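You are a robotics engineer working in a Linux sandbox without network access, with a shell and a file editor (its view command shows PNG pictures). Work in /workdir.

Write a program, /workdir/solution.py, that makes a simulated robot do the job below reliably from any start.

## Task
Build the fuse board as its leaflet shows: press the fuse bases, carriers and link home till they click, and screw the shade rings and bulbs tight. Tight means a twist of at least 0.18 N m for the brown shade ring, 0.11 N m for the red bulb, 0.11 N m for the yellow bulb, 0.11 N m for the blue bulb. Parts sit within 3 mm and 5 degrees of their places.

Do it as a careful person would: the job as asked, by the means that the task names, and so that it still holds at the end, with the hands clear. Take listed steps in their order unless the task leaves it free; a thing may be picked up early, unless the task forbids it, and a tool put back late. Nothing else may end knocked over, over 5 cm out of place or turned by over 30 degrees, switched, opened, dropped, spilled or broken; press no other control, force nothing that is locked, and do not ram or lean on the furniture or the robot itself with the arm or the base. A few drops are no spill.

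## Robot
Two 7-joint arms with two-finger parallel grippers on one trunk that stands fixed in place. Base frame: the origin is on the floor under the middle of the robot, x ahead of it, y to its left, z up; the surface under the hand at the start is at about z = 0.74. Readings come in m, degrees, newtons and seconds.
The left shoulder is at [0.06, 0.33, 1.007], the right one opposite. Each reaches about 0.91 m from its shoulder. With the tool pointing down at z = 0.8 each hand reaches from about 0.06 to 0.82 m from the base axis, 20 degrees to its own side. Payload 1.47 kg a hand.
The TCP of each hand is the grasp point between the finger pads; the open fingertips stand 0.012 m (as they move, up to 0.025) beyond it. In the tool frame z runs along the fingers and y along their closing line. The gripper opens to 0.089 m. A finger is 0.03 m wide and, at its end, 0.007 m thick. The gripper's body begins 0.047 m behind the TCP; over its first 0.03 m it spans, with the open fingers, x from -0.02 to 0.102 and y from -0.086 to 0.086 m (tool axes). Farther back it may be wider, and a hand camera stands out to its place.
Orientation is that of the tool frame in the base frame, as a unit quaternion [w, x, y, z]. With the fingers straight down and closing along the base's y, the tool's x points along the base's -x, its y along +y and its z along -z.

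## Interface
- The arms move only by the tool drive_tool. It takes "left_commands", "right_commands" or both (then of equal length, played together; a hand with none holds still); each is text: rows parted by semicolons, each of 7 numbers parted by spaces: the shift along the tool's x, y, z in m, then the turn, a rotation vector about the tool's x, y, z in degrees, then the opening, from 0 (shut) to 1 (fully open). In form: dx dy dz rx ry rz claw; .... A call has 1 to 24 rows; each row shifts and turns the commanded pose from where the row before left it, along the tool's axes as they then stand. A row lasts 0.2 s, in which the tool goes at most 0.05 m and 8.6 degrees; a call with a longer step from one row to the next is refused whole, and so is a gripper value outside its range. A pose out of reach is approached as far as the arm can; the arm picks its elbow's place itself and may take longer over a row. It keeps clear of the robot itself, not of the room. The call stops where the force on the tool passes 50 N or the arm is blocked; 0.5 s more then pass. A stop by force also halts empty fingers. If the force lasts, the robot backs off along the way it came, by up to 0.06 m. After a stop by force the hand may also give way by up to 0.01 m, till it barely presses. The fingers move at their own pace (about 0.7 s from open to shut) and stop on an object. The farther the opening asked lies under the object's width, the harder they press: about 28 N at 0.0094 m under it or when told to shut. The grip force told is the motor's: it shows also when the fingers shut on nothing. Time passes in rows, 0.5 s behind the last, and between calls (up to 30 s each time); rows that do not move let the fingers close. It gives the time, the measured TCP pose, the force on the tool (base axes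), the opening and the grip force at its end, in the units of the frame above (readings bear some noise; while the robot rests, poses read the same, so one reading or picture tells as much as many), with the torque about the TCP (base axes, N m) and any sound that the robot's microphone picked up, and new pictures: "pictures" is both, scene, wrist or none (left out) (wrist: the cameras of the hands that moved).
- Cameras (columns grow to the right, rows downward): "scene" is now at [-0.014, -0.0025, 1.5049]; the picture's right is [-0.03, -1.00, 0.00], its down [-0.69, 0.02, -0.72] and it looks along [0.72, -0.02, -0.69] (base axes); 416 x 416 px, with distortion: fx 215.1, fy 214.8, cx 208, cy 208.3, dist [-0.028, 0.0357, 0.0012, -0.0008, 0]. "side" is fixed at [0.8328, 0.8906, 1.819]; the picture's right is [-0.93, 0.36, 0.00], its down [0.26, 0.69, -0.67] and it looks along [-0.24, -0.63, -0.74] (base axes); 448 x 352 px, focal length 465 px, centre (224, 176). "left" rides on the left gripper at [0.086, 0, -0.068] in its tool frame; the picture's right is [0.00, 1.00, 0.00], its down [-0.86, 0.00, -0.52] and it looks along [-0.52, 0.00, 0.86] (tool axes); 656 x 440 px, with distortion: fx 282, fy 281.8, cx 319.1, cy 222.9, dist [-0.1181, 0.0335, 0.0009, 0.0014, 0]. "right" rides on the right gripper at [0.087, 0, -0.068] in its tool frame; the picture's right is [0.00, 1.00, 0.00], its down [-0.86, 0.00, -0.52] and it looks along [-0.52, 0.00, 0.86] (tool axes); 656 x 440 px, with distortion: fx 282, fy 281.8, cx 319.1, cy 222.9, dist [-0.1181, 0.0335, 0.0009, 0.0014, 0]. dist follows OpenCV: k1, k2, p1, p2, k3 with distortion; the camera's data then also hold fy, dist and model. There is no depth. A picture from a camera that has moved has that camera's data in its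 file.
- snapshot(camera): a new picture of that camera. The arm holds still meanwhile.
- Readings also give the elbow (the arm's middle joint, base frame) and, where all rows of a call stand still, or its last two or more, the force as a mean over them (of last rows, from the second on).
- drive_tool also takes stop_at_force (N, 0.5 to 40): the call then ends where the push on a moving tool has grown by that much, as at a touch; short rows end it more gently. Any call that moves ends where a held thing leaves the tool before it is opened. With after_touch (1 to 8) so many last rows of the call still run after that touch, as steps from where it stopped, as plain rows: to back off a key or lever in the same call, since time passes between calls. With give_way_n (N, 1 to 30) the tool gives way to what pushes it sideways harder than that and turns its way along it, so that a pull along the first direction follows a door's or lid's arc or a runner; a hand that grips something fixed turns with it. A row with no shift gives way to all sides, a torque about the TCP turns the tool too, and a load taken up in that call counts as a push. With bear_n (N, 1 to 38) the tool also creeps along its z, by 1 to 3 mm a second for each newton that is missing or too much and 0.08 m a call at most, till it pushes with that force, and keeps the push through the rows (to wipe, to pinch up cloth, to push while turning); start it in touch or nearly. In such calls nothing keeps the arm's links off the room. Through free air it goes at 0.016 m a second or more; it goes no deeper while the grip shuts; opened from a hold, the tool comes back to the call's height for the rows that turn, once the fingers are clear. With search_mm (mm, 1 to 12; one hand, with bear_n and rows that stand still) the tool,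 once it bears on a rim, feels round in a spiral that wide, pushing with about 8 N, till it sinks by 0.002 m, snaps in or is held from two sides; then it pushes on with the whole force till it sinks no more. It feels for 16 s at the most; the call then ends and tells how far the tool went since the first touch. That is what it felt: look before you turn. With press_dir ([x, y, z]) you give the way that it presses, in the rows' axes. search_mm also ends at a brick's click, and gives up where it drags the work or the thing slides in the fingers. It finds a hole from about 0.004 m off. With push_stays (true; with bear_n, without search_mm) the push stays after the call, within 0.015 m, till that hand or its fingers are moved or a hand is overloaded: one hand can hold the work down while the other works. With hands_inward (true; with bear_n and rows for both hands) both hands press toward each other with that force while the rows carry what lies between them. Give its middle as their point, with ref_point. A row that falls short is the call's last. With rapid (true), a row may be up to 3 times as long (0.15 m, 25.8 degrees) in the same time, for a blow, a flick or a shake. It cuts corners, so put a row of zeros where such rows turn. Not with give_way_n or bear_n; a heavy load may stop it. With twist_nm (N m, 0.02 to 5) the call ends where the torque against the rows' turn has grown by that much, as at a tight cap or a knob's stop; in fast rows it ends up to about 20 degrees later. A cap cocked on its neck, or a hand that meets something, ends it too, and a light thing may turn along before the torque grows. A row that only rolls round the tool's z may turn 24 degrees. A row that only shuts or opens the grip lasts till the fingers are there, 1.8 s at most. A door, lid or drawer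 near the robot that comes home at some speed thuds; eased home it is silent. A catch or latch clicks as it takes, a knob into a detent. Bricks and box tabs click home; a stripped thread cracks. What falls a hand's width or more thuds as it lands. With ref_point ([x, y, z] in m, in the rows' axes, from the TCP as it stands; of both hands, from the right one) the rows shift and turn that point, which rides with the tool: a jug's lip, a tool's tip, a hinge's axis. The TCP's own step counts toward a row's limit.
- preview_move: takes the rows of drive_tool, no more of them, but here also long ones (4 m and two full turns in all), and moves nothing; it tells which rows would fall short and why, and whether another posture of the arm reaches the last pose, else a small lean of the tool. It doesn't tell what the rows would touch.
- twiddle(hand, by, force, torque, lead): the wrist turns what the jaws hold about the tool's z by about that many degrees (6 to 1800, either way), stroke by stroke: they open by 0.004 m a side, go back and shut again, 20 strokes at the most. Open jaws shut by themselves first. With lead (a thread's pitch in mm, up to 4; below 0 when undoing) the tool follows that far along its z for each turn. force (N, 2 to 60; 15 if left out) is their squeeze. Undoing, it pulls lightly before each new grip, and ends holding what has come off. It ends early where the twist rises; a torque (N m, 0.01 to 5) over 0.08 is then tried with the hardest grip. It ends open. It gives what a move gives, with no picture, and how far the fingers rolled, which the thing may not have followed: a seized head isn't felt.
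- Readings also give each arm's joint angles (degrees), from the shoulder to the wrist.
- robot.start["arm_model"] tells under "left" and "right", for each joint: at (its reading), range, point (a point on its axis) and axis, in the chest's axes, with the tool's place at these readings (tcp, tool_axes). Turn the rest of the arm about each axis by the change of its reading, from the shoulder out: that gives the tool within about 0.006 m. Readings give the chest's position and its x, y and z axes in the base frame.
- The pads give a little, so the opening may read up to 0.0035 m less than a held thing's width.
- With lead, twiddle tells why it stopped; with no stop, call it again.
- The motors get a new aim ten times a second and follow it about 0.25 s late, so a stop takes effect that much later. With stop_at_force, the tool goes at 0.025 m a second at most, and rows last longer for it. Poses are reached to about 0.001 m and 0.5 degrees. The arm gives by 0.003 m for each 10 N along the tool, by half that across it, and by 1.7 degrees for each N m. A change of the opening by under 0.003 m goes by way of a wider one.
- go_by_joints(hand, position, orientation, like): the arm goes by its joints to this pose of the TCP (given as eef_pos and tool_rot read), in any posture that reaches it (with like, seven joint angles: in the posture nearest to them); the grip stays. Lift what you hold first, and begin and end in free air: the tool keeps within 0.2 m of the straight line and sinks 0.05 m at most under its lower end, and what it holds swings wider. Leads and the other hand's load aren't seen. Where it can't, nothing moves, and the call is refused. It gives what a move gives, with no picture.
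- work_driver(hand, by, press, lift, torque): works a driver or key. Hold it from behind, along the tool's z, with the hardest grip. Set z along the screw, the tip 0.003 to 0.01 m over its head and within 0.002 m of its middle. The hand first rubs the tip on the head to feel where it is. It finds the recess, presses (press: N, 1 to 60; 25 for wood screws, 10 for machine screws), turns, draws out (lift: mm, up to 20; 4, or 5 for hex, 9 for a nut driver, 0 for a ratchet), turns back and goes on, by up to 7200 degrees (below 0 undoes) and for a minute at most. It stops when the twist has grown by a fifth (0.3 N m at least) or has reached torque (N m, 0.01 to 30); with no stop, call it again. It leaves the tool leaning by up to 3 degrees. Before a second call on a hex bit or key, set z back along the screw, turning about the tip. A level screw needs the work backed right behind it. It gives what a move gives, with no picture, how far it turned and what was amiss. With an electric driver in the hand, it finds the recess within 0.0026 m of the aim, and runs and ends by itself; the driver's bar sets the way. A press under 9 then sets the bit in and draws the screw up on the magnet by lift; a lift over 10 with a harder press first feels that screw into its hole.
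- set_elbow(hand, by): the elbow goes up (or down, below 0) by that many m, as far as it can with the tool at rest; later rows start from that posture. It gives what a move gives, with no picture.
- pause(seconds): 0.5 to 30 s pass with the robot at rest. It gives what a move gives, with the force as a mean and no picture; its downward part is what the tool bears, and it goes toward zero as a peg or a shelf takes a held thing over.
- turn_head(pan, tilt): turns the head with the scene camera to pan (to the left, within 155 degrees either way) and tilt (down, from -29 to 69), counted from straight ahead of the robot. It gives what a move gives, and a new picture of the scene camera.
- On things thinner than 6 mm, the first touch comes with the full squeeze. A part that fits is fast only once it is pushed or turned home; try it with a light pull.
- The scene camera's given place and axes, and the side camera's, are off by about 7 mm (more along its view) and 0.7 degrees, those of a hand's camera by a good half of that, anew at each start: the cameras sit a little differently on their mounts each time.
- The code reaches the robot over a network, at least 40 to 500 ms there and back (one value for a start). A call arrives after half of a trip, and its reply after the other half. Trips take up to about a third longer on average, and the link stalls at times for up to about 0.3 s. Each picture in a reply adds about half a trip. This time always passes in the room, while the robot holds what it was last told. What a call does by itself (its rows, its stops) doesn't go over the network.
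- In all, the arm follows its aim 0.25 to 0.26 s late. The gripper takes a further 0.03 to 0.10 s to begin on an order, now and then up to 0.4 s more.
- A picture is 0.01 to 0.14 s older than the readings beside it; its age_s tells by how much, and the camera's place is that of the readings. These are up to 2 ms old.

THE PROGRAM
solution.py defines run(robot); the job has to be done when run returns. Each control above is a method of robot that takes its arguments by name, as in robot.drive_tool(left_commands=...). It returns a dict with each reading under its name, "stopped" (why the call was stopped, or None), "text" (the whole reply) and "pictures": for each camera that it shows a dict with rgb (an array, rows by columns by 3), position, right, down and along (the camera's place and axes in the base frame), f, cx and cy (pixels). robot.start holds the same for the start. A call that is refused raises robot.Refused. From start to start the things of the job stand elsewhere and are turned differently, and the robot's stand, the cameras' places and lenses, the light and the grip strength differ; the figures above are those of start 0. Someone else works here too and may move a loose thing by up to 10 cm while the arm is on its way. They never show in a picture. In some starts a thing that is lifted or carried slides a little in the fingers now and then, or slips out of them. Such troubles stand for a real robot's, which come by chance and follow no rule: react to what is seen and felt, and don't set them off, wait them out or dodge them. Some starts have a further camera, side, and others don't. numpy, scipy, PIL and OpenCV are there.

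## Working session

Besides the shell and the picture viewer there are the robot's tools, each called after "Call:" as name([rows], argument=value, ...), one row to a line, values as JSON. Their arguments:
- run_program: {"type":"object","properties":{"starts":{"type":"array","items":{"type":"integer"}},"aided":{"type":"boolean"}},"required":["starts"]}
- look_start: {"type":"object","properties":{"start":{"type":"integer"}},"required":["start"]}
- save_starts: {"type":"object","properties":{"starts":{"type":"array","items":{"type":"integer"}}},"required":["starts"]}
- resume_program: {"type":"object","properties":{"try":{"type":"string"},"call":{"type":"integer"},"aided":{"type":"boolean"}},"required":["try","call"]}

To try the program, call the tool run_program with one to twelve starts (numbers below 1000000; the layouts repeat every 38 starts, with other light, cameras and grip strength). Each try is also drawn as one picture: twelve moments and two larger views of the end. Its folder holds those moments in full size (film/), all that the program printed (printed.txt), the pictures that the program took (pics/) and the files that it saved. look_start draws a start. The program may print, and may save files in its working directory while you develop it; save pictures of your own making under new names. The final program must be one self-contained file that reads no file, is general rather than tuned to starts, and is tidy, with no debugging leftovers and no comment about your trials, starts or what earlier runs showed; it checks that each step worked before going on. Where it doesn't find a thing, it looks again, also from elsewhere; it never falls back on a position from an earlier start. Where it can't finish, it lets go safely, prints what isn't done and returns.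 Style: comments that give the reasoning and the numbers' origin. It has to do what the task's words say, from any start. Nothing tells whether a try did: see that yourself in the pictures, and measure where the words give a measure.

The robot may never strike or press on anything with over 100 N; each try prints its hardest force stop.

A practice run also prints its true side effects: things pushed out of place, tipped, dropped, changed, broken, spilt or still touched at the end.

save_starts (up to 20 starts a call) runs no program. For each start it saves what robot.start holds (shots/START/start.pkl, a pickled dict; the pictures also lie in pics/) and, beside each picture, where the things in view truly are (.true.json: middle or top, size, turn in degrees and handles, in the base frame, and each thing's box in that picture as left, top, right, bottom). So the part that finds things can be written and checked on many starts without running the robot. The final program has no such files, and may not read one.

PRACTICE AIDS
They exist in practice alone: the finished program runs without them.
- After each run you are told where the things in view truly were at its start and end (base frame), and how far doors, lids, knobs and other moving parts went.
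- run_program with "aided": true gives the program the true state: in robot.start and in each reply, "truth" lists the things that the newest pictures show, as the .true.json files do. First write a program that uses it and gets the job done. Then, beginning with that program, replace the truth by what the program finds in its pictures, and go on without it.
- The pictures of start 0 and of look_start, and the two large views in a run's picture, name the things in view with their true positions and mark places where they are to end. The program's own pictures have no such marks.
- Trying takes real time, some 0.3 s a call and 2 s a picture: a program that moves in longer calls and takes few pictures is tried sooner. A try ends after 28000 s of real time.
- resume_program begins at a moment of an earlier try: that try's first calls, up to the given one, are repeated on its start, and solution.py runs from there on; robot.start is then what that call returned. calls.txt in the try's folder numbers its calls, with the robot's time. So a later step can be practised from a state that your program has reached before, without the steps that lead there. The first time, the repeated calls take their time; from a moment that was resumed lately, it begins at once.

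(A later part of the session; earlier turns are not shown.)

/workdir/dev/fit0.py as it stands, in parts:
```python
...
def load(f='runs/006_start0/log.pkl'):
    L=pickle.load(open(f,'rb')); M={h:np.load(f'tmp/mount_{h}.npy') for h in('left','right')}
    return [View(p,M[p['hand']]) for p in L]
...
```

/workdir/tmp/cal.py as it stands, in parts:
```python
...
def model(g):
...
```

```bash
cd /workdir; cat tmp/cal5.py | head -60; python -c "
import numpy as np
print(np.load('tmp/mount_left.npy'),np.load('tmp/mount_right.npy'))"; cat tmp/s3.py | head -40
```

```text
exec(open('tmp/cal.py').read().split("keys=list")[0])
G={'x': 633, 'y': 5.2, 'z': 782, 'yaw': 0.0, 'bx': 100., 'by': 155., 'ox': -45.15, 'o1': 105., 'o2': 18., 'o3': -69.2, 'h1': 42.68, 'w1': 19.75, 'h2': 34.65, 'w2': 16.26, 'h3': 27.67, 'w3': 13.14, 'tx': 11.85, 'tw': 14.22, 'th': 6.22, 'zo': 0}
P,T,rg,eb=model(G)
for h in('left','right'):
    VV=[v for v in V if v.hand==h]; x=np.load(f'tmp/mount_{h}.npy')
    for rad in [7,5,4,3,2,2]:
        for v in VV: v.set(x)
        M=[measure(v,P,T,rad,rg) for v in VV]
        def f(x):
            for v in VV: v.set(x)
            return np.concatenate([((v.proj(P)-m[0])*m[1]).sum(1)[m[2]>6] for v,m in zip(VV,M)])
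        r=least_squares(f,x,loss='soft_l1',f_scale=rad/8,x_scale=1e-3); x=r.x
    print(x*1000,np.median(abs(r.fun))); np.save(f'tmp/mount_{h}.npy',x)
[ 0.000732   -0.00012305 -0.00345882  0.00167419  0.00486017  0.00832278] [ 3.74341571e-03 -5.21089823e-03 -3.64449017e-03  2.31308634e-05
  4.94292208e-03  6.70773565e-03]
import sys; sys.path.insert(0,'/workdir/dev')
from fit0 import *
V=load(); VR=V[23:]+[V[15],V[21],V[22]]
ims=[]
P=lambda x,y,z,yaw=0,a=0,b=0:dict(x=x,y=y,z=z,yaw=yaw,a=a,b=b)
def holder(g): return [(0,0),(g['rf'],0),(g['rf'],g['hf']),(g['ro'],g['hf']),(g['ro'],g['h']),(g['ri'],g['h']),(g['ri'],g['d']),(4,g['d']),(0,g['d'])],[0,1,1,0,1,1,0,1,0]
for y in(105,18,-69.2):
    G={**P(633+56,5.2+y,782),**dict(rf=24,hf=6,ro=19,h=40,ri=15,d=16)}; m=revmodel(holder); VV=V[:8]+V[15:23]
    g=fit(VV,G,m,[5,4,3,2,2],free='x y rf hf ro h ri d'.split())
ims.append(crops(VV,g,m))
def dome(g): return [(g['ri'],-12),(g['r0'],-12),(g['r1'],-6),(g['r2'],0),(g['r3'],6),(g['r4'],12),(g['ri'],12)],[1,1,0,0,0,1,1]
G={**P(548,-210,764),**dict(ri=20,r0=27,r1=28.5,r2=28.5,r3=27,r4=25)}; m=revmodel(dome); g=fit(VR,G,m,[4,3,2,2],free='x y z ri r0 r1 r2 r3 r4'.split()); ims.append(crops(VR,g,m))
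def ring(g): return [(g['ri'],-g['h']),(g['ro'],-g['h']),(g['ro'],g['h']),(g['ri'],g['h'])],[1,1,1,1]
G={**P(617,-226,758.5),**dict(ri=20,ro=25,h=6.5)}; m=revmodel(ring); g=fit(VR,G,m,[4,3,2,2],free='x y z ri ro h'.split()); ims.append(crops(VR,g,m))
def bulb(g):
    a=np.radians([-30,-15,0,15,30,45,60,75,90])
    return [(0,-36.5),(g['r0'],-36.5),(g['rc'],-32),(g['rc'],-16),(g['rn'],-12),(g['rm'],-4)]+[(g['R']*np.cos(t),g['zc']+g['R']*np.sin(t)) for t in a],[0]*15
for p in (P(573,-295,788.5),P(792,-141,788.5)):
  G={**p,**dict(r0=9,rc=13,rn=14,rm=16,R=22,zc=14.5)}; m=revmodel(bulb); VV=VR+V[:8]; g=fit(VV,G,m,[4,3,2,2],free='x y r0 rc rn rm R zc'.split())
ims.append(crops(VV,g,m))
cv2.imwrite('tmp/a.png',np.vstack(ims))
```

```bash
mkdir -p /workdir/src; cd /workdir/src; cat > m0_base.py <<'E'
"""Builds the fuse board in the leaflet's order: bases, link and carriers, domes, rings, bulbs.

The hand cameras are calibrated on the board's print, and the parts are found by matching their
shapes to several pictures. Each part is picked with a grip that also suits its place; where there
is none, it is first set down elsewhere, turned or within the other arm's reach.

Lengths are in mm, angles in degrees, poses are 4x4 matrices in the robot's base frame.
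"""
import itertools

import cv2
import numpy as np
from scipy.spatial.transform import Rotation

cv2.setNumThreads(1)
X, Y, Z = np.eye(3)
inv = np.linalg.inv


class Trouble(Exception):
    """A step did not go as planned; the job looks again and makes a new plan."""


# ---------------------------------------------------------------- geometry

def length(v):
    return np.sqrt(np.sum(np.square(v), axis=-1))


def unit(v):
    return v / np.maximum(length(v), 1e-9)[..., None]


def dot(a, b):
    return np.sum(a * b, axis=-1)


def shift(offset):
    pose = np.broadcast_to(np.eye(4), np.shape(offset)[:-1] + (4, 4)).copy()
    pose[..., :3, 3] = offset
    return pose


def turn(axis, degrees=1.0):
    """Rotation by axis * degrees (both may be arrays) about the origin."""
    vector = np.radians(degrees)[..., None] * np.asarray(axis, float)
    pose = shift(np.zeros(vector.shape))
    pose[..., :3, :3] = Rotation.from_rotvec(vector.reshape(-1, 3)).as_matrix().reshape(vector.shape + (3,))
    return pose


def turn_about(point, axis, degrees=1.0):
    return shift(point) @ turn(axis, degrees) @ shift(-np.asarray(point))


def turn_of(pose):
    """The rotation vector of a pose, in degrees."""
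    return np.degrees(Rotation.from_matrix(pose[..., :3, :3]).as_rotvec())


def origin(pose):
    return pose[..., :3, 3]


def moved(pose, points):
    return points @ np.swapaxes(pose[..., :3, :3], -1, -2) + pose[..., None, :3, 3]


def lean(pose):
    """How far a pose's z axis is from pointing up."""
    return np.degrees(np.arccos(np.clip(pose[..., 2, 2], -1, 1)))


def grid(*axes):
    return np.stack(np.meshgrid(*axes, indexing='ij'), -1).reshape(-1, len(axes)).astype(float)


def corners(box):
    return grid(box[0:2], box[2:4], box[4:6])


def segment(a, b, count):
    """Points along a straight edge, clear of its ends, each with the edge's direction."""
    a, b = np.asarray(a, float), np.asarray(b, float)
    points = a + np.linspace(0.12, 0.88, count)[:, None] * (b - a)
    return np.hstack([points, np.tile(unit(b - a), (count, 1))])


def circle(radius, z, count, centre=(0, 0)):
    a = np.arange(count) * 2 * np.pi / count
    c, s = np.cos(a), np.sin(a)
    return np.c_[centre[0] + radius * c, centre[1] + radius * s, 0 * a + z, -s, c, 0 * a]


def rectangle(centre, half_x, half_y, spacing):
    ring = np.array(centre) + np.array([(-1, -1, 0), (1, -1, 0), (1, 1, 0), (-1, 1, 0)]) * (half_x, half_y, 0)
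    return np.vstack([segment(a, b, int(length(b - a) / spacing) + 2) for a, b in zip(ring, np.roll(ring, -1, 0))])

E
cat > m2_arm.py <<'E'

# ---------------------------------------------------------------- arm and hand

FULL_GAP = 88.9
PAD_LENGTH, PAD_HALF_WIDTH = 38.0, 15.0
CAMERA = shift((86.5, 0, -67.5)) @ turn(Y, -31.1) @ turn(Z, 90)  # nominal mount, from the task's figures


def tip(gap):
    """How far the fingertips stand beyond the TCP: they swing on 55 mm links as the hand shuts."""
    return np.sqrt(55.0 ** 2 - (gap / 2 - 9.0) ** 2) - 30.04


def finger_points(gap):
    """The outside of both fingers in the tool frame: pads 7 thick, a rib behind them, then the links."""
    pad = np.vstack([grid(np.linspace(-15, 15, 5), (0, 7), [0]), grid((-15, 15), (0, 7), (-7, -15, -26, -38))])
    rib = grid((-8, 8), [13.5], (-11, -20, -30))
    link = np.vstack([grid((-14, 14), (0, 17), [-42]), grid((-8, 8), [26], [-51]), grid((-8, 8), [34], [-60])])
    side = np.vstack([pad, rib, link]) + (0, gap / 2, tip(gap))
    return np.vstack([side, side * (1, -1, 1)])


def palm_points(gap):
    """The rest of the hand in the tool frame: knuckles, body, the box on its back, camera and flange."""
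    knuckle = grid((-8, 8), (-1, 1), [1]) * (1, 55 + 0.37 * gap, -35 - 0.37 * gap)
    body = np.vstack([grid((-20, 0, 18, 36), np.linspace(-52, 52, 7), [-47]),
                      grid((-28, 37), np.linspace(-50, 50, 5), [-85]), grid((-20, 25), (-56, 56), (-70, -100))])
    back = grid([-58], (-16, 16), (-80, -100, -120))
    camera = np.array([(x, y, z) for x, z in ((73, -77), (86, -70), (99, -65), (113, -87), (55, -103)) for y in (-14, 14)])
    flange = np.vstack([circle(radius, z, 8)[:, :3] for radius, z in ((48, -150), (55, -200), (55, -290))])
    return np.vstack([knuckle, body, back, camera, flange])


class Chain:
    """An arm's kinematics. Postures keep the third joint at zero: the elbow then stays in the upright
    plane through shoulder and wrist, which holds it off the shelf beside the bench."""

    def __init__(self, model, chest):
        self.range = np.array(model['range'], float)
        self.axes, self.points = unit(np.array(model['axis'], float)), 1000 * (np.array(model['point']) + chest)
        self.tool = shift(1000 * (np.array(model['tcp']) + chest))
        self.tool[:3, :3] = Rotation.from_matrix(np.transpose(model['tool_axes'])).as_matrix()
        links = self.links(-np.array(model['at']))  # from here on everything refers to all joints at zero
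        self.axes = np.array([link[:3, :3] @ axis for link, axis in zip(links, self.axes)])
        self.points = np.array([moved(link, point[None])[0] for link, point in zip(links, self.points)])
        self.tool = links[6] @ self.tool
        self.shoulder, elbow, wrist = self.points[[0, 3, 4]]
        self.upper, self.fore = elbow - self.shoulder, wrist - elbow
        self.wrist_out, _, self.wrist_down = (origin(self.tool) - wrist) * (1, 0, -1)

    def links(self, joints):
        poses = [np.eye(4)]
        for i in range(7):
            poses.append(poses[-1] @ turn_about(self.points[i], self.axes[i], joints[..., i]))
        return poses[1:]

    def forward(self, joints):
        """The tool's pose, the elbow and the wrist."""
        links = self.links(joints)
        elbow, wrist = (moved(links[i], self.points[i][None])[..., 0, :] for i in (3, 4))
        return links[6] @ self.tool, elbow, wrist

    def solve(self, tools):
        """Joint angles for an array of tool poses, a strain (inf where out of reach), elbow and wrist."""
        z = tools[:, :3, 2]
        flange = origin(tools) - self.wrist_down * z
        upper, fore = length(self.upper), length(self.fore)
        crook = np.arctan2(self.fore[0], -self.fore[2])  # the forearm's roll axis misses the elbow
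        wrist = flange - self.wrist_out * unit((flange - self.shoulder) * (1, 1, 0))
        for _ in range(14):  # the wrist sits off the tool's axis, on the side that the forearm decides
            span = length(wrist - self.shoulder)
            out = (wrist - self.shoulder) / span[:, None]
            side = unit(np.cross(Z, out))
            bend = np.arccos(np.clip((upper ** 2 + span ** 2 - fore ** 2) / (2 * upper * span), -1, 1))[:, None]
            elbow = self.shoulder + upper * (np.cos(bend) * out + np.sin(bend) * np.cross(out, side))
            along = unit(wrist - elbow)
            along = np.cos(crook) * along + np.sin(crook) * np.cross(side, along)
            hinge = np.cross(along, z)
            spread = length(hinge)
            hinge = unit(hinge) * np.where(dot(hinge, side) < 0, -1, 1)[:, None]
            miss = flange - self.wrist_out * np.cross(z, hinge) - wrist
            wrist = wrist + 0.8 * miss
        joints, rotation = np.zeros((len(tools), 7)), np.eye(3)
        for i, start, end in ((0, Y, side), (1, self.upper, elbow - self.shoulder), (3, self.fore, wrist - elbow),
                              (4, Y, hinge), (5, self.tool[:3, 2], z), (6, self.tool[:3, 0], tools[:, :3, 0])):
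            axis, start = rotation @ self.axes[i], rotation @ start
            joints[:, i] = np.degrees(np.arctan2(dot(np.cross(start, end), axis), dot(start, end)))
            rotation = rotation @ turn(self.axes[i], joints[:, i])[:, :3, :3]
        # The model is good to 6 mm, and a stretched arm or a straight wrist follows lines badly.
        spare = upper + fore - span
        room = np.minimum(joints - self.range[:, 0], self.range[:, 1] - joints).min(1)
        fine = (length(miss) < 1) & (spare > 9) & (span > 250) & (spread > 0.3) & (room > 8) & (abs(joints[:, 4]) < 84)
        strain = np.maximum(1 - spare / 35, 0) + np.maximum(1 - spread / 0.5, 0) + np.maximum(1 - room / 30, 0)
        return joints, np.where(fine, strain, np.inf), elbow, wrist

    def limb_points(self, elbow, wrist):
        """Points on balls round the elbow, the forearm and the wrist, whose housings bulge sideways."""
        spokes = np.vstack([X, -X, Y, -Y, -Z])
        balls = ((self.shoulder + elbow) / 2, 65), (elbow, 72), ((elbow + wrist) / 2, 62), (wrist, 58)
        return np.concatenate([centre[:, None] + radius * spokes for centre, radius in balls], 1)

E
cd ..; cat > tmp/k2.py <<'E'
exec(open('src/m0_base.py').read()+open('src/m2_arm.py').read())
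import pickle,time
np.set_printoptions(suppress=True,precision=2,linewidth=170)
print(CAMERA)
L=pickle.load(open('runs/006_start0/log.pkl','rb'))+pickle.load(open('runs/011_start0/log.pkl','rb'))
for s in (0,9):
  S=pickle.load(open(f'shots/{s}/start.pkl','rb'))
  for h in('left','right'):
    c=Chain(S['arm_model'][h],np.array(S['chest position'])); print(c.axes.round(2).tolist(),c.upper,c.fore,c.wrist_out,c.wrist_down,origin(c.tool)-c.points[4])
    T=[];Q=[]
    for p in L:
        if p['hand']!=h: continue
        t=shift(1000*np.array(p['read'][h+'_eef_pos'])); t[:3,:3]=Rotation.from_quat(np.roll(p['read'][h+'_tool_rot'],-1)).as_matrix(); T.append(t); Q.append(p['read'][h+'_joint angles'])
    T=np.array(T);Q=np.array(Q); print('fk err',length(origin(c.forward(Q)[0])-origin(T)).max())
    q,st,e,w=c.solve(T); print(st); ok=np.isfinite(st); F=c.forward(q)[0]; print('ik err',length(origin(F)-origin(T))[ok].max(),length(turn_of(inv(F)@T))[ok].max(), abs(q-Q)[ok&(abs(Q[:,2])<5)].max(0))
T=np.tile(T,(500,1,1)); t=time.time(); c.solve(T); print(len(T),time.time()-t)
print(tip(88.9),tip(50),tip(0))
E
python tmp/k2.py
```

```text
[[  0.    -0.86  -0.52  86.5 ]
 [  1.     0.     0.     0.  ]
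 [  0.    -0.52   0.86 -67.5 ]
 [  0.     0.     0.     1.  ]]
[[0.0, 0.0, -1.0], [-0.0, 1.0, 0.0], [-0.0, -0.0, -1.0], [-0.0, 1.0, 0.0], [-0.0, 0.0, -1.0], [0.0, 1.0, 0.0], [0.0, 0.0, -1.0]] [ 52.52  -0.01 292.95] [-77.5    0.   342.45] -75.98687132188581 -246.78860644878 [-75.99  -0.   246.79]
fk err 1.2251036211030888
[inf inf inf inf inf inf inf inf inf inf inf inf inf inf inf inf inf inf inf inf]Traceback (most recent call last):
  File "/workdir/tmp/k2.py", line 15, in <module>
    q,st,e,w=c.solve(T); print(st); ok=np.isfinite(st); F=c.forward(q)[0]; print('ik err',length(origin(F)-origin(T))[ok].max(),length(turn_of(inv(F)@T))[ok].max(), abs(q-Q)[ok&(abs(Q[:,2])<5)].max(0))
                                                                                          ~~~~~~~~~~~~~~~~~~~~~~~~~~~~~~~~~~~^^
    return umr_maximum(a, axis, None, out, keepdims, initial, where)
ValueError: zero-size array to reduction operation maximum which has no identity
```

```bash
cd /workdir; sed -i 's/self.wrist_out, _, self.wrist_down = (origin(self.tool) - wrist) \* (1, 0, -1)/self.wrist_out, _, self.wrist_down = abs(origin(self.tool) - wrist)/; s/crook = np.arctan2(self.fore\[0\], -self.fore\[2\])/crook = np.arctan(abs(self.fore[0] \/ self.fore[2]))/' src/m2_arm.py; python tmp/k2.py
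```

```text
[[  0.    -0.86  -0.52  86.5 ]
 [  1.     0.     0.     0.  ]
 [  0.    -0.52   0.86 -67.5 ]
 [  0.     0.     0.     1.  ]]
[[0.0, 0.0, -1.0], [-0.0, 1.0, 0.0], [-0.0, -0.0, -1.0], [-0.0, 1.0, 0.0], [-0.0, 0.0, -1.0], [0.0, 1.0, 0.0], [0.0, 0.0, -1.0]] [ 52.52  -0.01 292.95] [-77.5    0.   342.45] 75.98687132188581 246.78860644878 [-75.99  -0.   246.79]
fk err 1.2251036211030888
[0.21 0.   0.   0.21 0.09 0.   0.    inf 0.   0.   0.33 0.   0.   0.   0.   0.   0.   0.   0.42 0.  ]
ik err 0.036707536374304114 0.0024599525320325353 [3.31 0.13 3.5  0.24 1.9  0.35 1.01]
[[0.0, 0.0, 1.0], [0.0, 1.0, 0.0], [0.0, 0.0, 1.0], [0.0, 1.0, 0.0], [-0.0, 0.0, 1.0], [0.0, 1.0, -0.0], [-0.0, -0.0, 1.0]] [ 52.49  -0.   292.98] [-77.57  -0.03 342.48] 75.97239978661753 246.8190494573803 [-75.97   0.07 246.82]
fk err 0.9295889498103457
[0.43 0.   0.48 0.72 0.52 0.46 0.    inf 0.   0.   0.23 0.   0.   0.   0.    inf  inf  inf  inf  inf 0.   0.   0.  ]
ik err 0.15518872820327945 0.017055396196971793 [4.22 0.12 4.5  0.29 2.53 0.32 1.24]
[[0.0, 0.0, -1.0], [-0.0, 1.0, 0.0], [-0.0, -0.0, -1.0], [0.0, 1.0, 0.0], [0.0, -0.0, -1.0], [0.0, 1.0, 0.0], [0.0, -0.0, -1.0]] [ 52.54  -0.02 292.97] [-77.46  -0.02 342.44] 76.01644664661745 246.78919489568239 [-76.02  -0.08 246.79]
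fk err 0.9066899153819072
[0.21 0.   0.   0.2  0.09 0.   0.    inf 0.   0.   0.33 0.   0.   0.   0.   0.   0.   0.   0.42 0.  ]
ik err 0.1346540148218634 0.006417706537550444 [3.27 0.09 3.5  0.15 1.9  0.31 1.02]
[[0.0, 0.0, 1.0], [-0.0, 1.0, -0.0], [0.0, 0.0, 1.0], [-0.0, 1.0, -0.0], [-0.0, 0.0, 1.0], [0.0, 1.0, -0.0], [-0.0, 0.0, 1.0]] [ 52.58   0.03 293.  ] [-77.5    0.06 342.51] 75.89723450495012 246.81047601287605 [-75.9    0.05 246.81]
fk err 0.9557792935158297
[0.43 0.   0.48 0.72 0.52 0.47 0.    inf 0.   0.   0.23 0.   0.   0.   0.    inf  inf  inf  inf  inf 0.   0.   0.  ]
ik err 0.19083205487809876 0.0018085979723904864 [4.19 0.16 4.5  0.35 2.55 0.29 1.2 ]
11500 0.05640435218811035
12.011129592437825 22.58128846769148 24.218639865002146
```

```bash
cd /workdir/src; cat > m1_models.py <<'E'

# ---------------------------------------------------------------- the kit and the bench, as measured

LIGHT, DARK, BRASS, RED, YELLOW, BLUE, STEEL = range(1, 8)
VOXELS = (100, 100, 90)  # 1 mm cells about a shape's middle


class Shape:
    """A solid made of boxes (x0, x1, y0, y1, z0, z1), or turned from a profile of (radius, z) points.
    Paint is a list of (box, colour); marks are edges that are only printed or sunk into the surface."""

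    def __init__(self, colour, boxes=(), profile=(), creases=(), paint=(), marks=()):
        self.colour, self.boxes, self.profile = colour, np.array(boxes, float), np.array(profile, float)
        self.round = len(profile) > 0
        cells = grid(*[np.arange(n) - n / 2 + 0.5 for n in VOXELS])
        within = lambda box: np.all((cells > box[0::2]) & (cells < box[1::2]), 1)
        edges = [np.hstack([mark, np.tile(np.r_[Z, Z], (len(mark), 1))]) for mark in marks]
        if self.round:
            section = np.zeros((900, 720), np.uint8)
            cv2.fillPoly(section, [np.round(10 * (self.profile + (0, 45))).astype(np.int32)], 1)
            solid = section[(10 * (cells[:, 2] + 45)).astype(int), (10 * length(cells[:, :2])).astype(int)] > 0
            self.hull = np.vstack([circle(r, z, 24)[:, :3] for r, z in profile])
            edges += [np.hstack([circle(*profile[i], 28), np.zeros((28, 6))]) for i in creases]
        else:
            solid = np.any([within(box) for box in self.boxes], 0)
            self.hull = np.vstack([corners(box) for box in self.boxes])
            for box, axis, sides in itertools.product(self.boxes.reshape(-1, 3, 2), range(3), grid((0, 1), (0, 1))):
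                across = [(axis + 1) % 3, (axis + 2) % 3]
                ends = box.T.copy()
                ends[:, across] = box[across, sides.astype(int)]
                if np.ptp(box[axis]) > 5:  # each edge point carries the normals of its two faces
                    points = segment(*ends, int(np.ptp(box[axis]) / 7) + 2)
                    normals = np.eye(3)[across] * (2 * sides[:, None] - 1)
                    edges.append(np.hstack([points, np.tile(normals.ravel(), (len(points), 1))]))
        colours = solid * np.uint8(colour)
        for box, tint in paint:
            colours[solid & within(np.array(box))] = tint
        self.cells = colours.reshape(VOXELS)
        self.edges = np.vstack(edges) if edges else np.zeros((0, 12))
        skin = solid & ~np.all([np.roll(self.cells, s, a) for a in range(3) for s in (-1, 1)], 0).ravel()
        self.skin, self.skin_colours = cells[skin], colours[skin]
        self.sparse = np.vstack([self.hull, self.skin[::len(self.skin) // 90]])

    def contains(self, points):
        index = np.clip(points + np.array(VOXELS) / 2, 0, np.array(VOXELS) - 1).astype(int)
        return self.cells[index[..., 0], index[..., 1], index[..., 2]] > 0

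    def outline(self, eye):
        """The edge points (with directions) that can be seen from a point in the shape's frame."""
        edges, sight = self.edges, unit(eye - self.edges[:, :3])
        if self.round:  # add the points where the line of sight grazes the curved wall
            a, b = self.profile, np.roll(self.profile, -1, 0)
            r, z = np.vstack([0.75 * a + 0.25 * b, 0.25 * a + 0.75 * b]).T
            dr, dz = np.tile(unit(b - a), (2, 1)).T
            cosine = (dz * r - dr * (z - eye[2])) / (dz * length(eye[:2]) + 1e-9)
            edges = edges[:, :6]
            for side in (-1, 1):
                angle = np.arctan2(eye[1], eye[0]) + side * np.arccos(np.clip(cosine, -1, 1))
                c, s = np.cos(angle), np.sin(angle)
                edges = np.vstack([edges, np.c_[r * c, r * s, z, dr * c, dr * s, dz][(abs(cosine) < 1) & (dz > 0)]])
        else:
            edges = edges[np.maximum(dot(sight, edges[:, 6:9]), dot(sight, edges[:, 9:])) > 0.05, :6]
        rays = edges[:, None, :3] + unit(eye - edges[:, :3])[:, None] * np.arange(1.5, 70, 1.5)[:, None]
        return edges[self.contains(rays).sum(1) < (3 if self.round else 1)]


class Kind:
    """What a part is and how it is fitted. `home` is its place in the board's frame (none for domes and
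    rings, which fit any holder); it has to come straight down over the last `entry` mm, and meets
    the thread, if it has one, `thread` mm above home."""

    def __init__(self, name, stage, shape, homes, entry, grips, thread=0.0, twist=0.0):
        self.name, self.stage, self.shape, self.homes = name, stage, shape, homes
        self.entry, self.grips, self.thread, self.twist = entry, grips, thread, twist
        self.symmetry = turn(Z, np.arange(0, 360, 15 if shape.round else 180))


def centred(width, depth, z0, z1, y=0.0):
    return -width / 2, width / 2, y - depth / 2, y + depth / 2, z0, z1


# The board's frame has its origin in the middle of the board's top, x away from the robot.
COLUMNS = {RED: 105.2, YELLOW: 18.1, BLUE: -69.1}
FUSE_ROW, TAB_ROW, LAMP_ROW, NEUTRAL = -45.15, 11.85, 55.0, -128.0
TABLE_TOP, MAT_TOP = -42.0, -30.0
STAGES = 'bases', 'link and carriers', 'domes', 'rings', 'bulbs'


def base_kind(name, column, width, depth, height):
    top, pitch = height / 2, 0.32 * depth
    slots = [centred(6, 16, top - 1, top, y) for y in (-pitch, pitch)]
    shape = Shape(LIGHT, [centred(width, depth, -top, top)], paint=[(slot, BRASS) for slot in slots])
    box = shape.boxes[0]
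    grips = [(X, box), (Y, box), (Z, box)]
    return Kind(name, 0, shape, [shift((FUSE_ROW, column, top)) @ turn(Z, 90)], 10, grips)


def carrier_kind(name, column, floor, width, depth, plate, handle, label):
    """Two blades 12 long, a plate, and a handle 18 high; `floor` is the top of what it plugs into."""
    top = (30 + plate) / 2
    boxes = [centred(width, depth, 12 - top, top - 18), centred(*handle, top - 18, top)]
    blades = [centred(2, 12, -top, 12 - top, y) for y in (-0.32 * depth, 0.32 * depth)]
    paint = [(blade, BRASS) for blade in blades] + [(centred(9, 0.3 * depth, top - 1, top), label)]
    shape = Shape(DARK if label == DARK else LIGHT, boxes + blades, paint=paint)
    grips = [(axis, box) for box in shape.boxes[:2] for axis in (X, Y)]
    return Kind(name, 1, shape, [shift((FUSE_ROW, column, floor + top - 12)) @ turn(Z, 90)], 13, grips)


def bulb_kind(name, colour):
    globe = [(22 * np.cos(a), 14.6 + 22 * np.sin(a)) for a in np.radians(np.arange(-30, 91, 15))]
    profile = [(0, -36.5), (9, -36.5), (13, -32), (13, -16), (13.8, -12), (16.7, -4)] + globe
    shape = Shape(colour, profile=profile, paint=[(centred(40, 40, -40, -16), STEEL)])
    home = shift((LAMP_ROW, COLUMNS[colour], 57))
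    return Kind(name, 4, shape, [home], 22, [(Y, centred(6, 44, 11.6, 17.6))], thread=9.6, twist=0.11)


def kit():
    holders = lambda z: [shift((LAMP_ROW, y, z)) for y in COLUMNS.values()]
    dome = Shape(LIGHT, creases=(0, 1, 5, 6), profile=[(24.5, -12), (28.3, -12), (28.7, -6), (28.6, 0), (27.7, 6),
                                                       (25.2, 12), (19.3, 12), (19.3, 9), (24.5, 4)])
    ring = Shape(DARK, creases=range(4), profile=[(19.2, -6), (25, -6), (25, 6), (19.2, 6)])
    return [base_kind('large fuse base', COLUMNS[RED], 40, 86, 30),
            base_kind('medium fuse base', COLUMNS[YELLOW], 33, 70, 26),
            base_kind('small fuse base', COLUMNS[BLUE], 27, 56, 22),
            carrier_kind('neutral link', NEUTRAL, 18, 22, 52, 6, (14, 30), DARK),
            carrier_kind('large fuse carrier', COLUMNS[RED], 30, 38, 82, 8, (13.5, 52.5), RED),
            carrier_kind('medium fuse carrier', COLUMNS[YELLOW], 26, 31, 66, 8, (13.5, 42.2), YELLOW),
            carrier_kind('small fuse carrier', COLUMNS[BLUE], 22, 25, 52, 8, (13.5, 33.3), BLUE),
            Kind('lamp dome', 2, dome, holders(12), 42, [(Y, centred(6, 57.2, -8, 3))]),
            Kind('shade ring', 3, ring, holders(30), 18, [(Y, centred(6, 50, -6, 6))], thread=6.6, twist=0.18),
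            bulb_kind('red bulb', RED), bulb_kind('yellow bulb', YELLOW), bulb_kind('blue bulb', BLUE)]


# What stands fixed round the board, in its frame, each box with the surface that a camera sees on it.
UNKNOWN, TABLE, MAT, BOARD, WOOD = range(5)
BENCH = [((-400, 190, -520, 700, -60, TABLE_TOP), TABLE), ((-140, 190, -400, 400, -42, MAT_TOP), MAT),
         ((-100, 100, -155, 155, -30, 0), BOARD),
         ((-113, -101, -62, 62, -30, -20), WOOD), ((101, 113, -62, 62, -30, -20), WOOD),  # the board's stops
         ((-50, 50, 156, 168, -30, -20), WOOD), ((-50, 50, -168, -156, -30, -20), WOOD),
         ((180, 190, -400, 400, -30, -5), WOOD), ((108, 152, -385, -185, -30, -12), WOOD),  # rail, bulb rack
         ((47, 63, 337, 363, -30, -16), WOOD), ((47, 63, 269, 295, -30, -16), WOOD),  # rests for the carriers
         ((47, 63, 202, 228, -30, -16), WOOD), ((135, 151, 269, 295, -30, -16), WOOD),
         ((-73, -17, -140, -116, 0, 18), UNKNOWN),  # the neutral block
         ((-156, 282, 409, 700, -42, 14), UNKNOWN), ((-140, 270, 445, 690, -42, 45), UNKNOWN),  # bin, cloths in it
         ((-900, 0, -900, -540, -700, 900), UNKNOWN)]  # the shelf
HOLDER_STEPS = (24.0, 6.6), (18.5, 41.0)  # radius and height of a lamp holder's flange and tube
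LEAFLET_FOOT, LEAFLET_SLOPE = 192.0, 1.7  # the leaflets lean back from behind the rail

E
cat > m3_terrain.py <<'E'

class Terrain:
    """The height of everything on the bench, on a 1 mm grid in the board's frame. Whatever lies
    below that height counts as solid, which suits a hand that always comes from above."""
    LOW, SIZE = np.array([-560, -640]), (1000, 1400)

    def __init__(self, board, parts):
        self.to_board = inv(board)
        heights = np.full(self.SIZE, TABLE_TOP, np.float32)
        heights = np.maximum(heights, (TABLE_TOP + LEAFLET_SLOPE * (
            np.arange(self.SIZE[0], dtype=np.float32)[:, None] + np.float32(self.LOW[0] - LEAFLET_FOOT))))
        for box, _ in BENCH:
            (x0, y0), (x1, y1) = np.maximum(np.reshape(box[:4], (2, 2)).T - self.LOW, 0).astype(int)
            heights[x0:x1, y0:y1] = np.maximum(heights[x0:x1, y0:y1], box[5])
        for y, (radius, top) in itertools.product(COLUMNS.values(), HOLDER_STEPS):
            cv2.circle(heights, (int(y - self.LOW[1]), int(LAMP_ROW - self.LOW[0])), round(radius), top, -1)
        self.bare = heights.copy()
        for part in parts:
            index, z = self.cells(moved(part.pose, part.kind.shape.skin))
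            np.maximum.at(heights, index, z + 0.5)
        discs = {gap: cv2.getStructuringElement(cv2.MORPH_ELLIPSE, (2 * gap + 1,) * 2) for gap in (2, 7)}
        self.heights = {0: heights, **{gap: cv2.dilate(heights, disc) for gap, disc in discs.items()}}

    def cells(self, points):
        points = moved(self.to_board, points)
        index = np.clip(points[..., :2] - self.LOW, 0, np.array(self.SIZE) - 1).astype(int)
        return (index[..., 0], index[..., 1]), points[..., 2]

    def above(self, points, gap):
        """Each point's height over all that stands within `gap` (0, 2 or 7 mm) of it sideways."""
        index, z = self.cells(points)
        return z - self.heights[gap][index]

    def hand_room(self, tools, opening):
        """Room left (mm, below 0 where it is too tight) for the hand at work, with its fingers near things."""
        return np.minimum(self.above(moved(tools, finger_points(opening)), 2).min(-1) - 1.5,
                          self.above(moved(tools, palm_points(opening)), 7).min(-1) - 6)

    def travel_room(self, tools, points):
        """The same for points that ride on the tool while the arm travels."""
        return self.above(moved(tools, points), 7).min(-1) - 10

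E
cat > m4_view.py <<'E'

# ---------------------------------------------------------------- pictures

def sample(image, pixels, mode=cv2.INTER_LINEAR):
    """The image's values at an array of pixel places of any shape."""
    flat = pixels.reshape(-1, 2).astype(np.float32)
    table = np.resize(flat, (len(flat) // 1000 + 1, 1000, 2))
    values = cv2.remap(image, table, None, mode, borderMode=cv2.BORDER_REPLICATE)
    return values.reshape((-1,) + image.shape[2:])[:len(flat)].reshape(pixels.shape[:-1] + image.shape[2:])


def hull_of(pixels):
    return cv2.convexHull(np.round(np.clip(pixels, -3000, 3000)).astype(np.int32))


class View:
    """A picture with its camera. A hand camera's place is the tool's reading times the arm's mount."""

    def __init__(self, picture, arm=None):
        self.rgb, self.arm = picture['rgb'], arm
        self.focal = np.array([picture['f'], picture.get('fy', picture['f'])])
        self.centre = np.array([picture['cx'], picture['cy']])
        self.distortion = np.array(picture.get('dist', np.zeros(5)), float)
        self.hidden = np.zeros(self.rgb.shape[:2], np.uint8)
        if arm is None:
            self.fixed = shift(1000 * np.array(picture['position']))
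            self.fixed[:3, :3] = np.column_stack([picture['right'], picture['down'], picture['along']])
        else:
            self.tool, self.gap = arm.pose, arm.gap
            self.hide_hand()

    @property
    def camera(self):
        return self.fixed if self.arm is None else self.tool @ self.arm.mount

    def hide_hand(self):
        self.hidden[:] = 0
        inner, end = self.gap / 2, tip(self.gap)
        boxes = [(-16, 16, inner - 0.3, inner + 8, end - 39, end + 0.5), (-10, 10, inner, inner + 14, end - 45, end - 10),
                 (-16, 16, inner - 8, inner + 22, end - 58, end - 38), (-10, 10, inner, inner + 50, end - 80, end - 48),
                 (-20, 37, 0, 55, -60, -46)]
        for box, side in itertools.product(boxes, (1, -1)):
            points = grid(*[np.linspace(box[i], box[i + 1], 4) for i in (0, 2, 4)]) * (1, side, 1)
            cv2.fillConvexPoly(self.hidden, hull_of(self.project(moved(self.tool, points))), 1)
        self.hidden[:3] = self.hidden[-3:] = self.hidden[:, :3] = self.hidden[:, -3:] = 1
        self.hidden = cv2.dilate(self.hidden, np.ones((5, 5), np.uint8))

    def project(self, points):
        camera = self.camera
        local = (points - origin(camera)) @ camera[:3, :3]
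        flat = local[..., :2] / np.maximum(local[..., 2:], 1)
        k1, k2, p1, p2, _ = self.distortion
        r2 = np.minimum(dot(flat, flat), 4)[..., None]
        skew = (flat @ (p2, p1))[..., None]
        return (flat * (1 + k1 * r2 + k2 * r2 ** 2 + 2 * skew) + r2 * (p2, p1)) * self.focal + self.centre

    def sees(self, points):
        return sample(self.hidden, self.project(points), cv2.INTER_NEAREST) == 0

    def match(self, edges, radius, lines=False):
        """Looks across each edge point, `radius` pixels either way, for the strongest step in colour (or
        bright line). Returns how its pixel moves with the point, how far off it lies, and its strength."""
        points, pixels = edges[:, :3], self.project(edges[:, :3])
        slopes = (self.project(points[:, None] + 0.1 * np.eye(3)) - pixels[:, None]) / 0.1
        along = unit(np.sum(edges[:, 3:6, None] * slopes, 1))
        across = along[:, ::-1] * (-1, 1)
        steps = np.arange(-radius - 2, radius + 2.1, 0.5)
        places = pixels[:, None] + steps[:, None] * across[:, None]
        strips = places + np.array([-1, 0, 1])[:, None, None, None] * along[:, None]
        profile = sample(self.rgb, strips).mean(0)
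        profile = (profile[:, :-2] + 2 * profile[:, 1:-1] + profile[:, 2:]) / 4
        if lines:
            grey = profile[..., 1:].mean(2)
            strength = np.maximum(grey[:, 3:-3] - np.maximum(grey[:, :-6], grey[:, 6:]), 0)
        else:
            strength = length(profile[:, 4:-2] - profile[:, 2:-4])
        steps = steps[4:-4]
        peaks = (strength[:, 1:-1] >= strength[:, :-2]) & (strength[:, 1:-1] > strength[:, 2:])
        best = np.argmax(peaks * strength[:, 1:-1] * np.exp(-(steps[1:-1] / radius) ** 2), 1)
        rows = np.arange(len(edges))
        a, b, c = (strength[rows, best + i] for i in range(3))
        offset = steps[best + 1] + 0.25 * np.clip((a - c) / np.minimum(a - 2 * b + c, -1e-6), -2, 2)
        return np.sum(slopes * across[:, None], 2), offset, b * peaks[rows, best]


def solve_robustly(rows, offsets, scale, prior, back):
    """Least squares that discounts outliers beyond `scale` pixels. `prior` holds the inverse spreads
    of the unknowns, and `back` the step that would lead to their expected values."""
    step = np.zeros(rows.shape[1])
    for softness in (4, 2, 1, 1):
        weights = 1 / (1 + ((offsets - rows @ step) / (scale * softness)) ** 2)
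        normal = (rows.T * weights) @ rows + np.diag(prior ** 2)
        step = np.linalg.solve(normal, (rows.T * weights) @ offsets + prior ** 2 * back)
    return step, offsets - rows @ step


def spot_board(view, centre, reach, cell):
    """Slides a colour sketch of the board over the picture, redrawn as if seen from above at the
    board's height. Returns how well it matches (up to 1) and the board's pose."""
    def spread(half_x, half_y):
        xs, ys = np.arange(-half_x, half_x + 1, cell), np.arange(-half_y, half_y + 1, cell)
        return grid(xs, ys, [0]).reshape(len(xs), len(ys), 3)

    ground, patch = spread(135 + reach, 200 + reach) + centre, spread(135, 200)
    rgb = np.log(sample(view.rgb, view.project(ground)) + np.float32(8))
    tint = (rgb[..., [0, 2]] - rgb[..., [1]]) * view.sees(ground)[..., None]
    best = -1, None
    for yaw in np.arange(-24, 25, 2):
        x, y, _ = np.moveaxis(moved(turn(Z, -yaw), patch), -1, 0)
        sketch = np.where(((abs(x) < 100) & (abs(y) < 155))[..., None], (0.55, -0.5), (-0.45, -0.15))
        for column, tab in zip(COLUMNS.values(), ((1.3, 0), (0.15, -1.4), (-0.6, 0.6))):
            sketch[(abs(x - TAB_ROW) < 6) & (abs(y - column) < 14)] = tab
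            sketch[np.hypot(x - LAMP_ROW, y - column) < 24] = 0.2, -0.1
        scores = cv2.matchTemplate(tint.astype(np.float32), sketch.astype(np.float32), cv2.TM_CCOEFF_NORMED)
        at = np.unravel_index(scores.argmax(), scores.shape)
        if scores[at] > best[0]:
            best = scores[at], shift(ground[at] - patch[0, 0]) @ turn(Z, yaw)
    return best


PRINTED_LINES = np.vstack([rectangle((FUSE_ROW, y, 0), *half, 8) for y, half in
                           zip(COLUMNS.values(), ((42.7, 19.75), (34.65, 16.26), (27.67, 13.14)))])
BOARD_EDGES = np.vstack([rectangle((0, 0, 0), 100, 155, 10)] +
                        [rectangle((TAB_ROW, y, 0), 6.2, 14.2, 5) for y in COLUMNS.values()])


def fit_board(views, board, radii, terrain, arms=()):
    """Fits the board's pose, and the camera mounts of the given arms, to the board's print and rim.
    Returns the pose and the share of the edge points that then lie within 0.7 pixels."""
    for radius in radii:
        rows, offsets, tried = [], [], 0
        for view, (edges, lines) in itertools.product(views, ((PRINTED_LINES, True), (BOARD_EDGES, False))):
            edges = carried(board, edges)
            edges = edges[view.sees(edges[:, :3]) & in_sight(view, edges[:, :3], terrain)]
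            if len(edges) < 5:
                continue
            slopes, offset, strength = view.match(edges, radius, lines)
            row = np.zeros((len(edges), 4 + 6 * len(arms)))
            row[:, :3], row[:, 3] = slopes, np.radians(np.cross(edges[:, :3] - origin(board), slopes)[:, 2])
            if view.arm in arms:
                at, camera = 4 + 6 * arms.index(view.arm), view.camera
                row[:, at:at + 3] = -slopes @ camera[:3, :3]
                row[:, at + 3:at + 6] = -np.radians(np.cross(edges[:, :3] - origin(camera), slopes) @ camera[:3, :3])
            rows.append(row[strength > 5])
            offsets.append(offset[strength > 5])
            tried += len(edges)
        if tried < 40:
            return board, 0.0
        prior = np.array([0.1, 0.1, 0.5 if arms else 1e3, 1] + [0.5, 0.5, 0.5, 2, 2, 2] * len(arms))
        step, rest = solve_robustly(np.vstack(rows), np.concatenate(offsets), max(radius / 6, 0.35), prior, 0)
        board = shift(step[:3]) @ board @ turn(Z, step[3])
        for arm, change in zip(arms, step[4:].reshape(-1, 6)):
            arm.mount = arm.mount @ shift(change[:3]) @ turn(change[3:])
    return board, np.sum(abs(rest) < 0.7) / tried


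def carried(pose, edges):
    return np.hstack([moved(pose, edges[:, :3]), edges[:, 3:6] @ pose[:3, :3].T])


def in_sight(view, points, terrain):
    """Which points have nothing of the terrain between them and the camera."""
    rays = points[:, None] + unit(origin(view.camera) - points)[:, None] * np.arange(4, 130, 4)[:, None]
    return terrain.above(rays, 0).min(1) > -1

E
cat > m6_motion.py <<'E'

# ---------------------------------------------------------------- moving an arm

class Arm:
    """One arm with its hand and camera: readings, straight moves, and checked travel by the joints."""

    def __init__(self, job, name):
        self.job, self.name, self.mount = job, name, CAMERA
        self.chain = Chain(job.reading['arm_model'][name], np.array(job.reading['chest position']))
        self.opening = self.gap  # the gap last asked for
        self.part, self.grip = None, None  # what it holds, and the tool's pose in that part's frame

    def read(self, key):
        return np.array(self.job.reading[f'{self.name}_{key}'], float)

    @property
    def pose(self):
        pose = shift(1000 * self.read('eef_pos'))
        pose[:3, :3] = Rotation.from_quat(np.roll(self.read('tool_rot'), -1)).as_matrix()
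        return pose

    @property
    def gap(self):
        return 1000 * float(self.read('finger_gap'))

    @property
    def joints(self):
        return self.read('joint angles')

    def drive(self, poses, openings=None, **options):
        """Runs through the poses, one a row, from where the tool stands. Returns the last reply."""
        openings = np.broadcast_to(self.opening if openings is None else openings, len(poses))
        steps = inv(np.array([self.pose, *poses[:-1]])) @ np.array(poses)
        rows = np.c_[origin(steps) / 1000, turn_of(steps), np.clip(openings / 89, 0, 1)]
        self.opening = openings[-1]
        for batch in np.array_split(rows, (len(rows) + 23) // 24):
            text = ';'.join(' '.join(f'{value:.5f}' for value in row) for row in batch)
            reply = self.job.call('drive_tool', **{f'{self.name}_commands': text}, **options)
            if reply['stopped']:
                break
        return reply

    def line(self, target, step=25.0, start=None):
        """Poses along the straight way to the target, at most `step` mm and 8 degrees apart."""
        start = self.pose if start is None else start
        way, angles = origin(target) - origin(start), turn_of(inv(start) @ target)
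        count = int(max(length(way) / step, length(angles) / 8)) + 1
        shares = np.linspace(0, 1, count + 1)[1:, None]
        return list(shift(shares * way) @ start @ turn(shares * angles))

    def slide(self, target, step=25.0, **options):
        return self.drive(self.line(target, step), **options)

    def settle(self, target):
        """Takes out what the motors left over; a move ends up to 1 mm off, the readings are good to 0.1."""
        for _ in range(3):
            error = inv(self.pose) @ target
            if length(origin(error)) < 0.35 and length(turn_of(error)) < 0.4:
                break
            self.slide(target)

    def set_gap(self, opening):
        return self.drive([self.pose], opening)

    def load_points(self):
        """Points on the hand and on what it holds, in the tool frame."""
        points = [finger_points(self.gap), palm_points(self.gap)]
        return np.vstack(points + ([moved(inv(self.grip), self.part.kind.shape.sparse)] if self.part else []))

    def postures(self, tools, terrain):
        """Joint angles and strain for tool poses; the strain is inf where the arm's links would touch."""
        joints, strain, elbow, wrist = self.chain.solve(tools)
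        fine = np.isfinite(strain)
        strain[fine] += np.where(terrain.above(self.chain.limb_points(elbow[fine], wrist[fine]), 7).min(1) > 0, 0, np.inf)
        return joints, strain

    def leg_is_clear(self, start, end, terrain, points):
        count = int(abs(end - start).max() / 6 + abs(end - start)[:4].max()) + 3
        tools, elbow, wrist = self.chain.forward(np.linspace(start, end, count))
        limbs = self.chain.limb_points(elbow, wrist)
        room = np.minimum(terrain.travel_room(tools, points), terrain.above(limbs, 7).min(1))
        other = self.job.other(self)
        other_tool, *other_joints = other.chain.forward(other.joints)
        bodies = np.array([origin(other_tool), origin(other_tool) - 130 * other_tool[:3, 2], *other_joints])
        apart = length(np.concatenate([moved(tools, points[::8]), limbs], 1)[:, :, None] - bodies).min((1, 2))
        room = np.minimum(room, apart - 115)
        return room.min() >= min(0, room[0] - 1, room[-1] - 1)  # no tighter than where it begins or ends

    def travel(self, target, joints, terrain):
        """Goes by the joints, as low as it safely can, so that a part that slips does not fall far.
        Pitching the shoulder up lifts the hand even where it stands at the end of its reach."""
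        start, points = self.joints, self.load_points()
        raised = lambda posture, angle: posture - angle * np.eye(7)[1]
        for first, last in sorted(itertools.product((0, 3, 6, 10, 16, 25, 40), repeat=2), key=sum):
            route = [start] + [raised(start, first)] * (first > 0) + [raised(joints, last)] * (last > 0) + [joints]
            if all(self.leg_is_clear(a, b, terrain, points) for a, b in zip(route, route[1:])):
                for posture in route[1:-1]:
                    self.leg(posture)
                return self.leg(joints, target)
        raise Trouble(f'no clear way for the {self.name} arm')

    def leg(self, joints, target=None, splits=3):
        target = self.chain.forward(joints)[0] if target is None else target
        try:
            reply = self.job.call('go_by_joints', hand=self.name, position=(origin(target) / 1000).tolist(), like=joints.tolist(),
                                  orientation=np.roll(Rotation.from_matrix(target[:3, :3]).as_quat(), 1).tolist())
        except self.job.robot.Refused:  # a wide swing strays too far from the straight line: take it in halves
            if not splits:
                raise Trouble(f'the {self.name} arm refused a move')
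            self.leg((self.joints + joints) / 2, splits=splits - 1)
            return self.leg(joints, target, splits - 1)
        if reply['stopped'] or length(origin(self.pose) - origin(target)) > 8:
            raise Trouble(f'the {self.name} arm was stopped: {reply["stopped"]}')

    def picture(self):
        self.job.call('pause', seconds=0.5)  # a picture is up to 0.14 s old, so the arm has to be at rest
        return View(self.job.call('snapshot', camera=self.name)['pictures'][self.name], self)

    def look(self, spot, offset, terrain, wrist=None):
        """A picture of a spot from about `offset` away, with the last joint near `wrist` if that is given.
        The spot comes 12 degrees off the camera's axis, on the side that the fingers leave free."""
        homeward = unit((self.chain.shoulder - spot - offset) * (1, 1, 0))
        pulls, rolls = grid(np.arange(0, 241, 30), np.arange(0, 360, 15)).T
        eyes = spot + offset + pulls[:, None] * homeward
        sight = unit(spot - eyes)
        aimed = turn(unit(np.cross(Z, sight + 1e-4 * X)), np.degrees(np.arccos(sight[:, 2])))
        tools = shift(eyes) @ aimed @ turn(Z, rolls) @ turn(X, -12) @ inv(self.mount)
        joints, cost = self.postures(tools, terrain)
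        cost += pulls / 30 + abs(joints - self.joints)[:, :6].max(1) / 60
        cost += abs(joints[:, 6] - (self.joints[6] if wrist is None else wrist)) / 60
        cost[terrain.travel_room(tools, self.load_points()) < 10] = np.inf
        best = np.argmin(cost)
        if np.isinf(cost[best]):
            raise Trouble('no place to look from')
        self.travel(tools[best], joints[best], terrain)
        return self.picture()

    def park(self, terrain):
        """Draws the hand back in front of its shoulder, clear of the other arm's work."""
        tools = shift(self.chain.shoulder * (1, 1, 1) + (235, 25 if self.name == 'left' else 0, 40))
        tools = tools @ turn(Z, np.arange(0, 360, 15)) @ turn(Y, 180)
        if length(origin(tools[0]) - origin(self.pose)) > 20:
            joints, cost = self.postures(tools, terrain)
            best = np.argmin(cost + abs(joints[:, 6] - self.joints[6]) / 100)
            self.travel(tools[best], joints[best], terrain)

E
cat > x_survey.py <<'E'

SURVEY = {'left': [(-190, 330), (-190, 170), (-190, 10), (-40, 200), (-40, 340), (100, 340), (100, 200), (100, 50)],
          'right': [(-230, -80), (-230, -240), (-230, -400), (-70, -400), (-70, -250), (90, -400), (90, -250), (100, -100)]}

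class Job:
    def __init__(self, robot):
        self.robot, self.reading = robot, robot.start
        self.arms = [Arm(self, 'left'), Arm(self, 'right')]
        self.parts = []

    def call(self, name, **arguments):
        reply = getattr(self.robot, name)(**arguments)
        if 'left_eef_pos' in reply:
            self.reading = reply
        return reply

    def other(self, arm):
        return self.arms[1 - self.arms.index(arm)]

    def on_board(self, *point):
        return moved(self.board, np.array([point], float))[0]

def run(robot):
    import pickle, time
    job = Job(robot)
    score, job.board = spot_board(View(robot.start['pictures']['scene']), np.array([620, 0, 782]), 220, 4)
    print(score, origin(job.board), turn_of(job.board))
    job.board = shift(origin(job.board))
    ter = Terrain(job.board, [])
    views = []
    job.arms[1].park(ter)
    for arm, side in zip(job.arms, (1, -1)):
        spot = job.on_board(-15, 20 * side, 0)
        mine = []
        for (dx, dy), wrist in (((-70, 0), 120), ((0, 90), 40), ((40, 10), -40), ((-60, -60), -120)):
            mine.append(arm.look(spot, np.array([dx, dy * side, 225]), ter, wrist))
            if len(mine) == 1 and side == 1:
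                score, job.board = spot_board(mine[0], origin(job.board), 60, 2)
                print(score, origin(job.board), turn_of(job.board))
                ter = Terrain(job.board, [])
        views += mine
        job.board, share = fit_board(views, job.board, (12, 9, 6, 4, 3, 2), ter, job.arms[:1 + (side < 0)])
        ter = Terrain(job.board, [])
        print(share, origin(job.board).round(2), turn_of(job.board).round(2), origin(arm.mount).round(2), turn_of(inv(CAMERA) @ arm.mount).round(2))
        for x, y in SURVEY[arm.name]:
            try:
                views.append(arm.look(job.on_board(x, y, MAT_TOP), np.array([0, 0, 280]), ter))
            except Trouble as e: print(x, y, e)
        arm.park(ter)
    job.board, share = fit_board(views, job.board, (3, 2, 2), ter, job.arms)
    print(share, origin(job.board).round(2), turn_of(job.board).round(2), [origin(arm.mount).round(2) for arm in job.arms], job.reading['time_s'], time.process_time())
    pickle.dump(dict(board=job.board, mounts={a.name: a.mount for a in job.arms}, views=[dict(hand=v.arm.name, tool=v.tool, gap=v.gap,
        pic=dict(png=cv2.imencode('.png', v.rgb)[1], f=v.focal[0], fy=v.focal[1], cx=v.centre[0], cy=v.centre[1], dist=v.distortion)) for v in views]), open('survey.pkl', 'wb'))
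E
cd ..; cat src/m0_base.py src/m1_models.py src/m2_arm.py src/m3_terrain.py src/m4_view.py src/m6_motion.py > tmp/lib.py; cat tmp/lib.py src/x_survey.py > solution.py
cat > tmp/k3.py <<'E'
exec(open('solution.py').read())
import pickle,time
np.set_printoptions(suppress=True,precision=2,linewidth=170)
t=time.time(); K=kit(); print(time.time()-t,[(len(k.shape.skin),len(k.shape.edges),len(k.shape.outline(np.array([100,50,200.])))) for k in K])
for s in (0,3,16,19,35):
    S=pickle.load(open(f'shots/{s}/start.pkl','rb')); t=time.time()
    sc,b=spot_board(View(S['pictures']['scene']), np.array([620, 0, 782]), 220, 4); print(s,sc,origin(b),turn_of(b),time.time()-t)
t=time.time(); T=Terrain(b,[]); print(time.time()-t,T.heights[0].dtype)
E
python tmp/k3.py
```

```text
0.93141770362854 [(13824, 108, 68), (9280, 92, 69), (6112, 80, 60), (4820, 168, 83), (10352, 204, 107), (7452, 188, 96), (5476, 168, 75), (8020, 112, 86), (4152, 112, 84), (7132, 0, 17), (7132, 0, 17), (7132, 0, 17)]
0 0.8520731 [608.   0. 782.] [0. 0. 0.] 0.08404803276062012
3 0.7791155 [672.  -4. 782.] [0. 0. 0.] 0.08092260360717773
16 0.8380027 [576.  -4. 782.] [0. 0. 0.] 0.08314657211303711
19 0.78196967 [624.  48. 782.] [0. 0. 0.] 0.08408904075622559
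35 0.8182243 [ 684. -100.  782.] [0. 0. 0.] 0.08510375022888184
0.017645835876464844 float32
```

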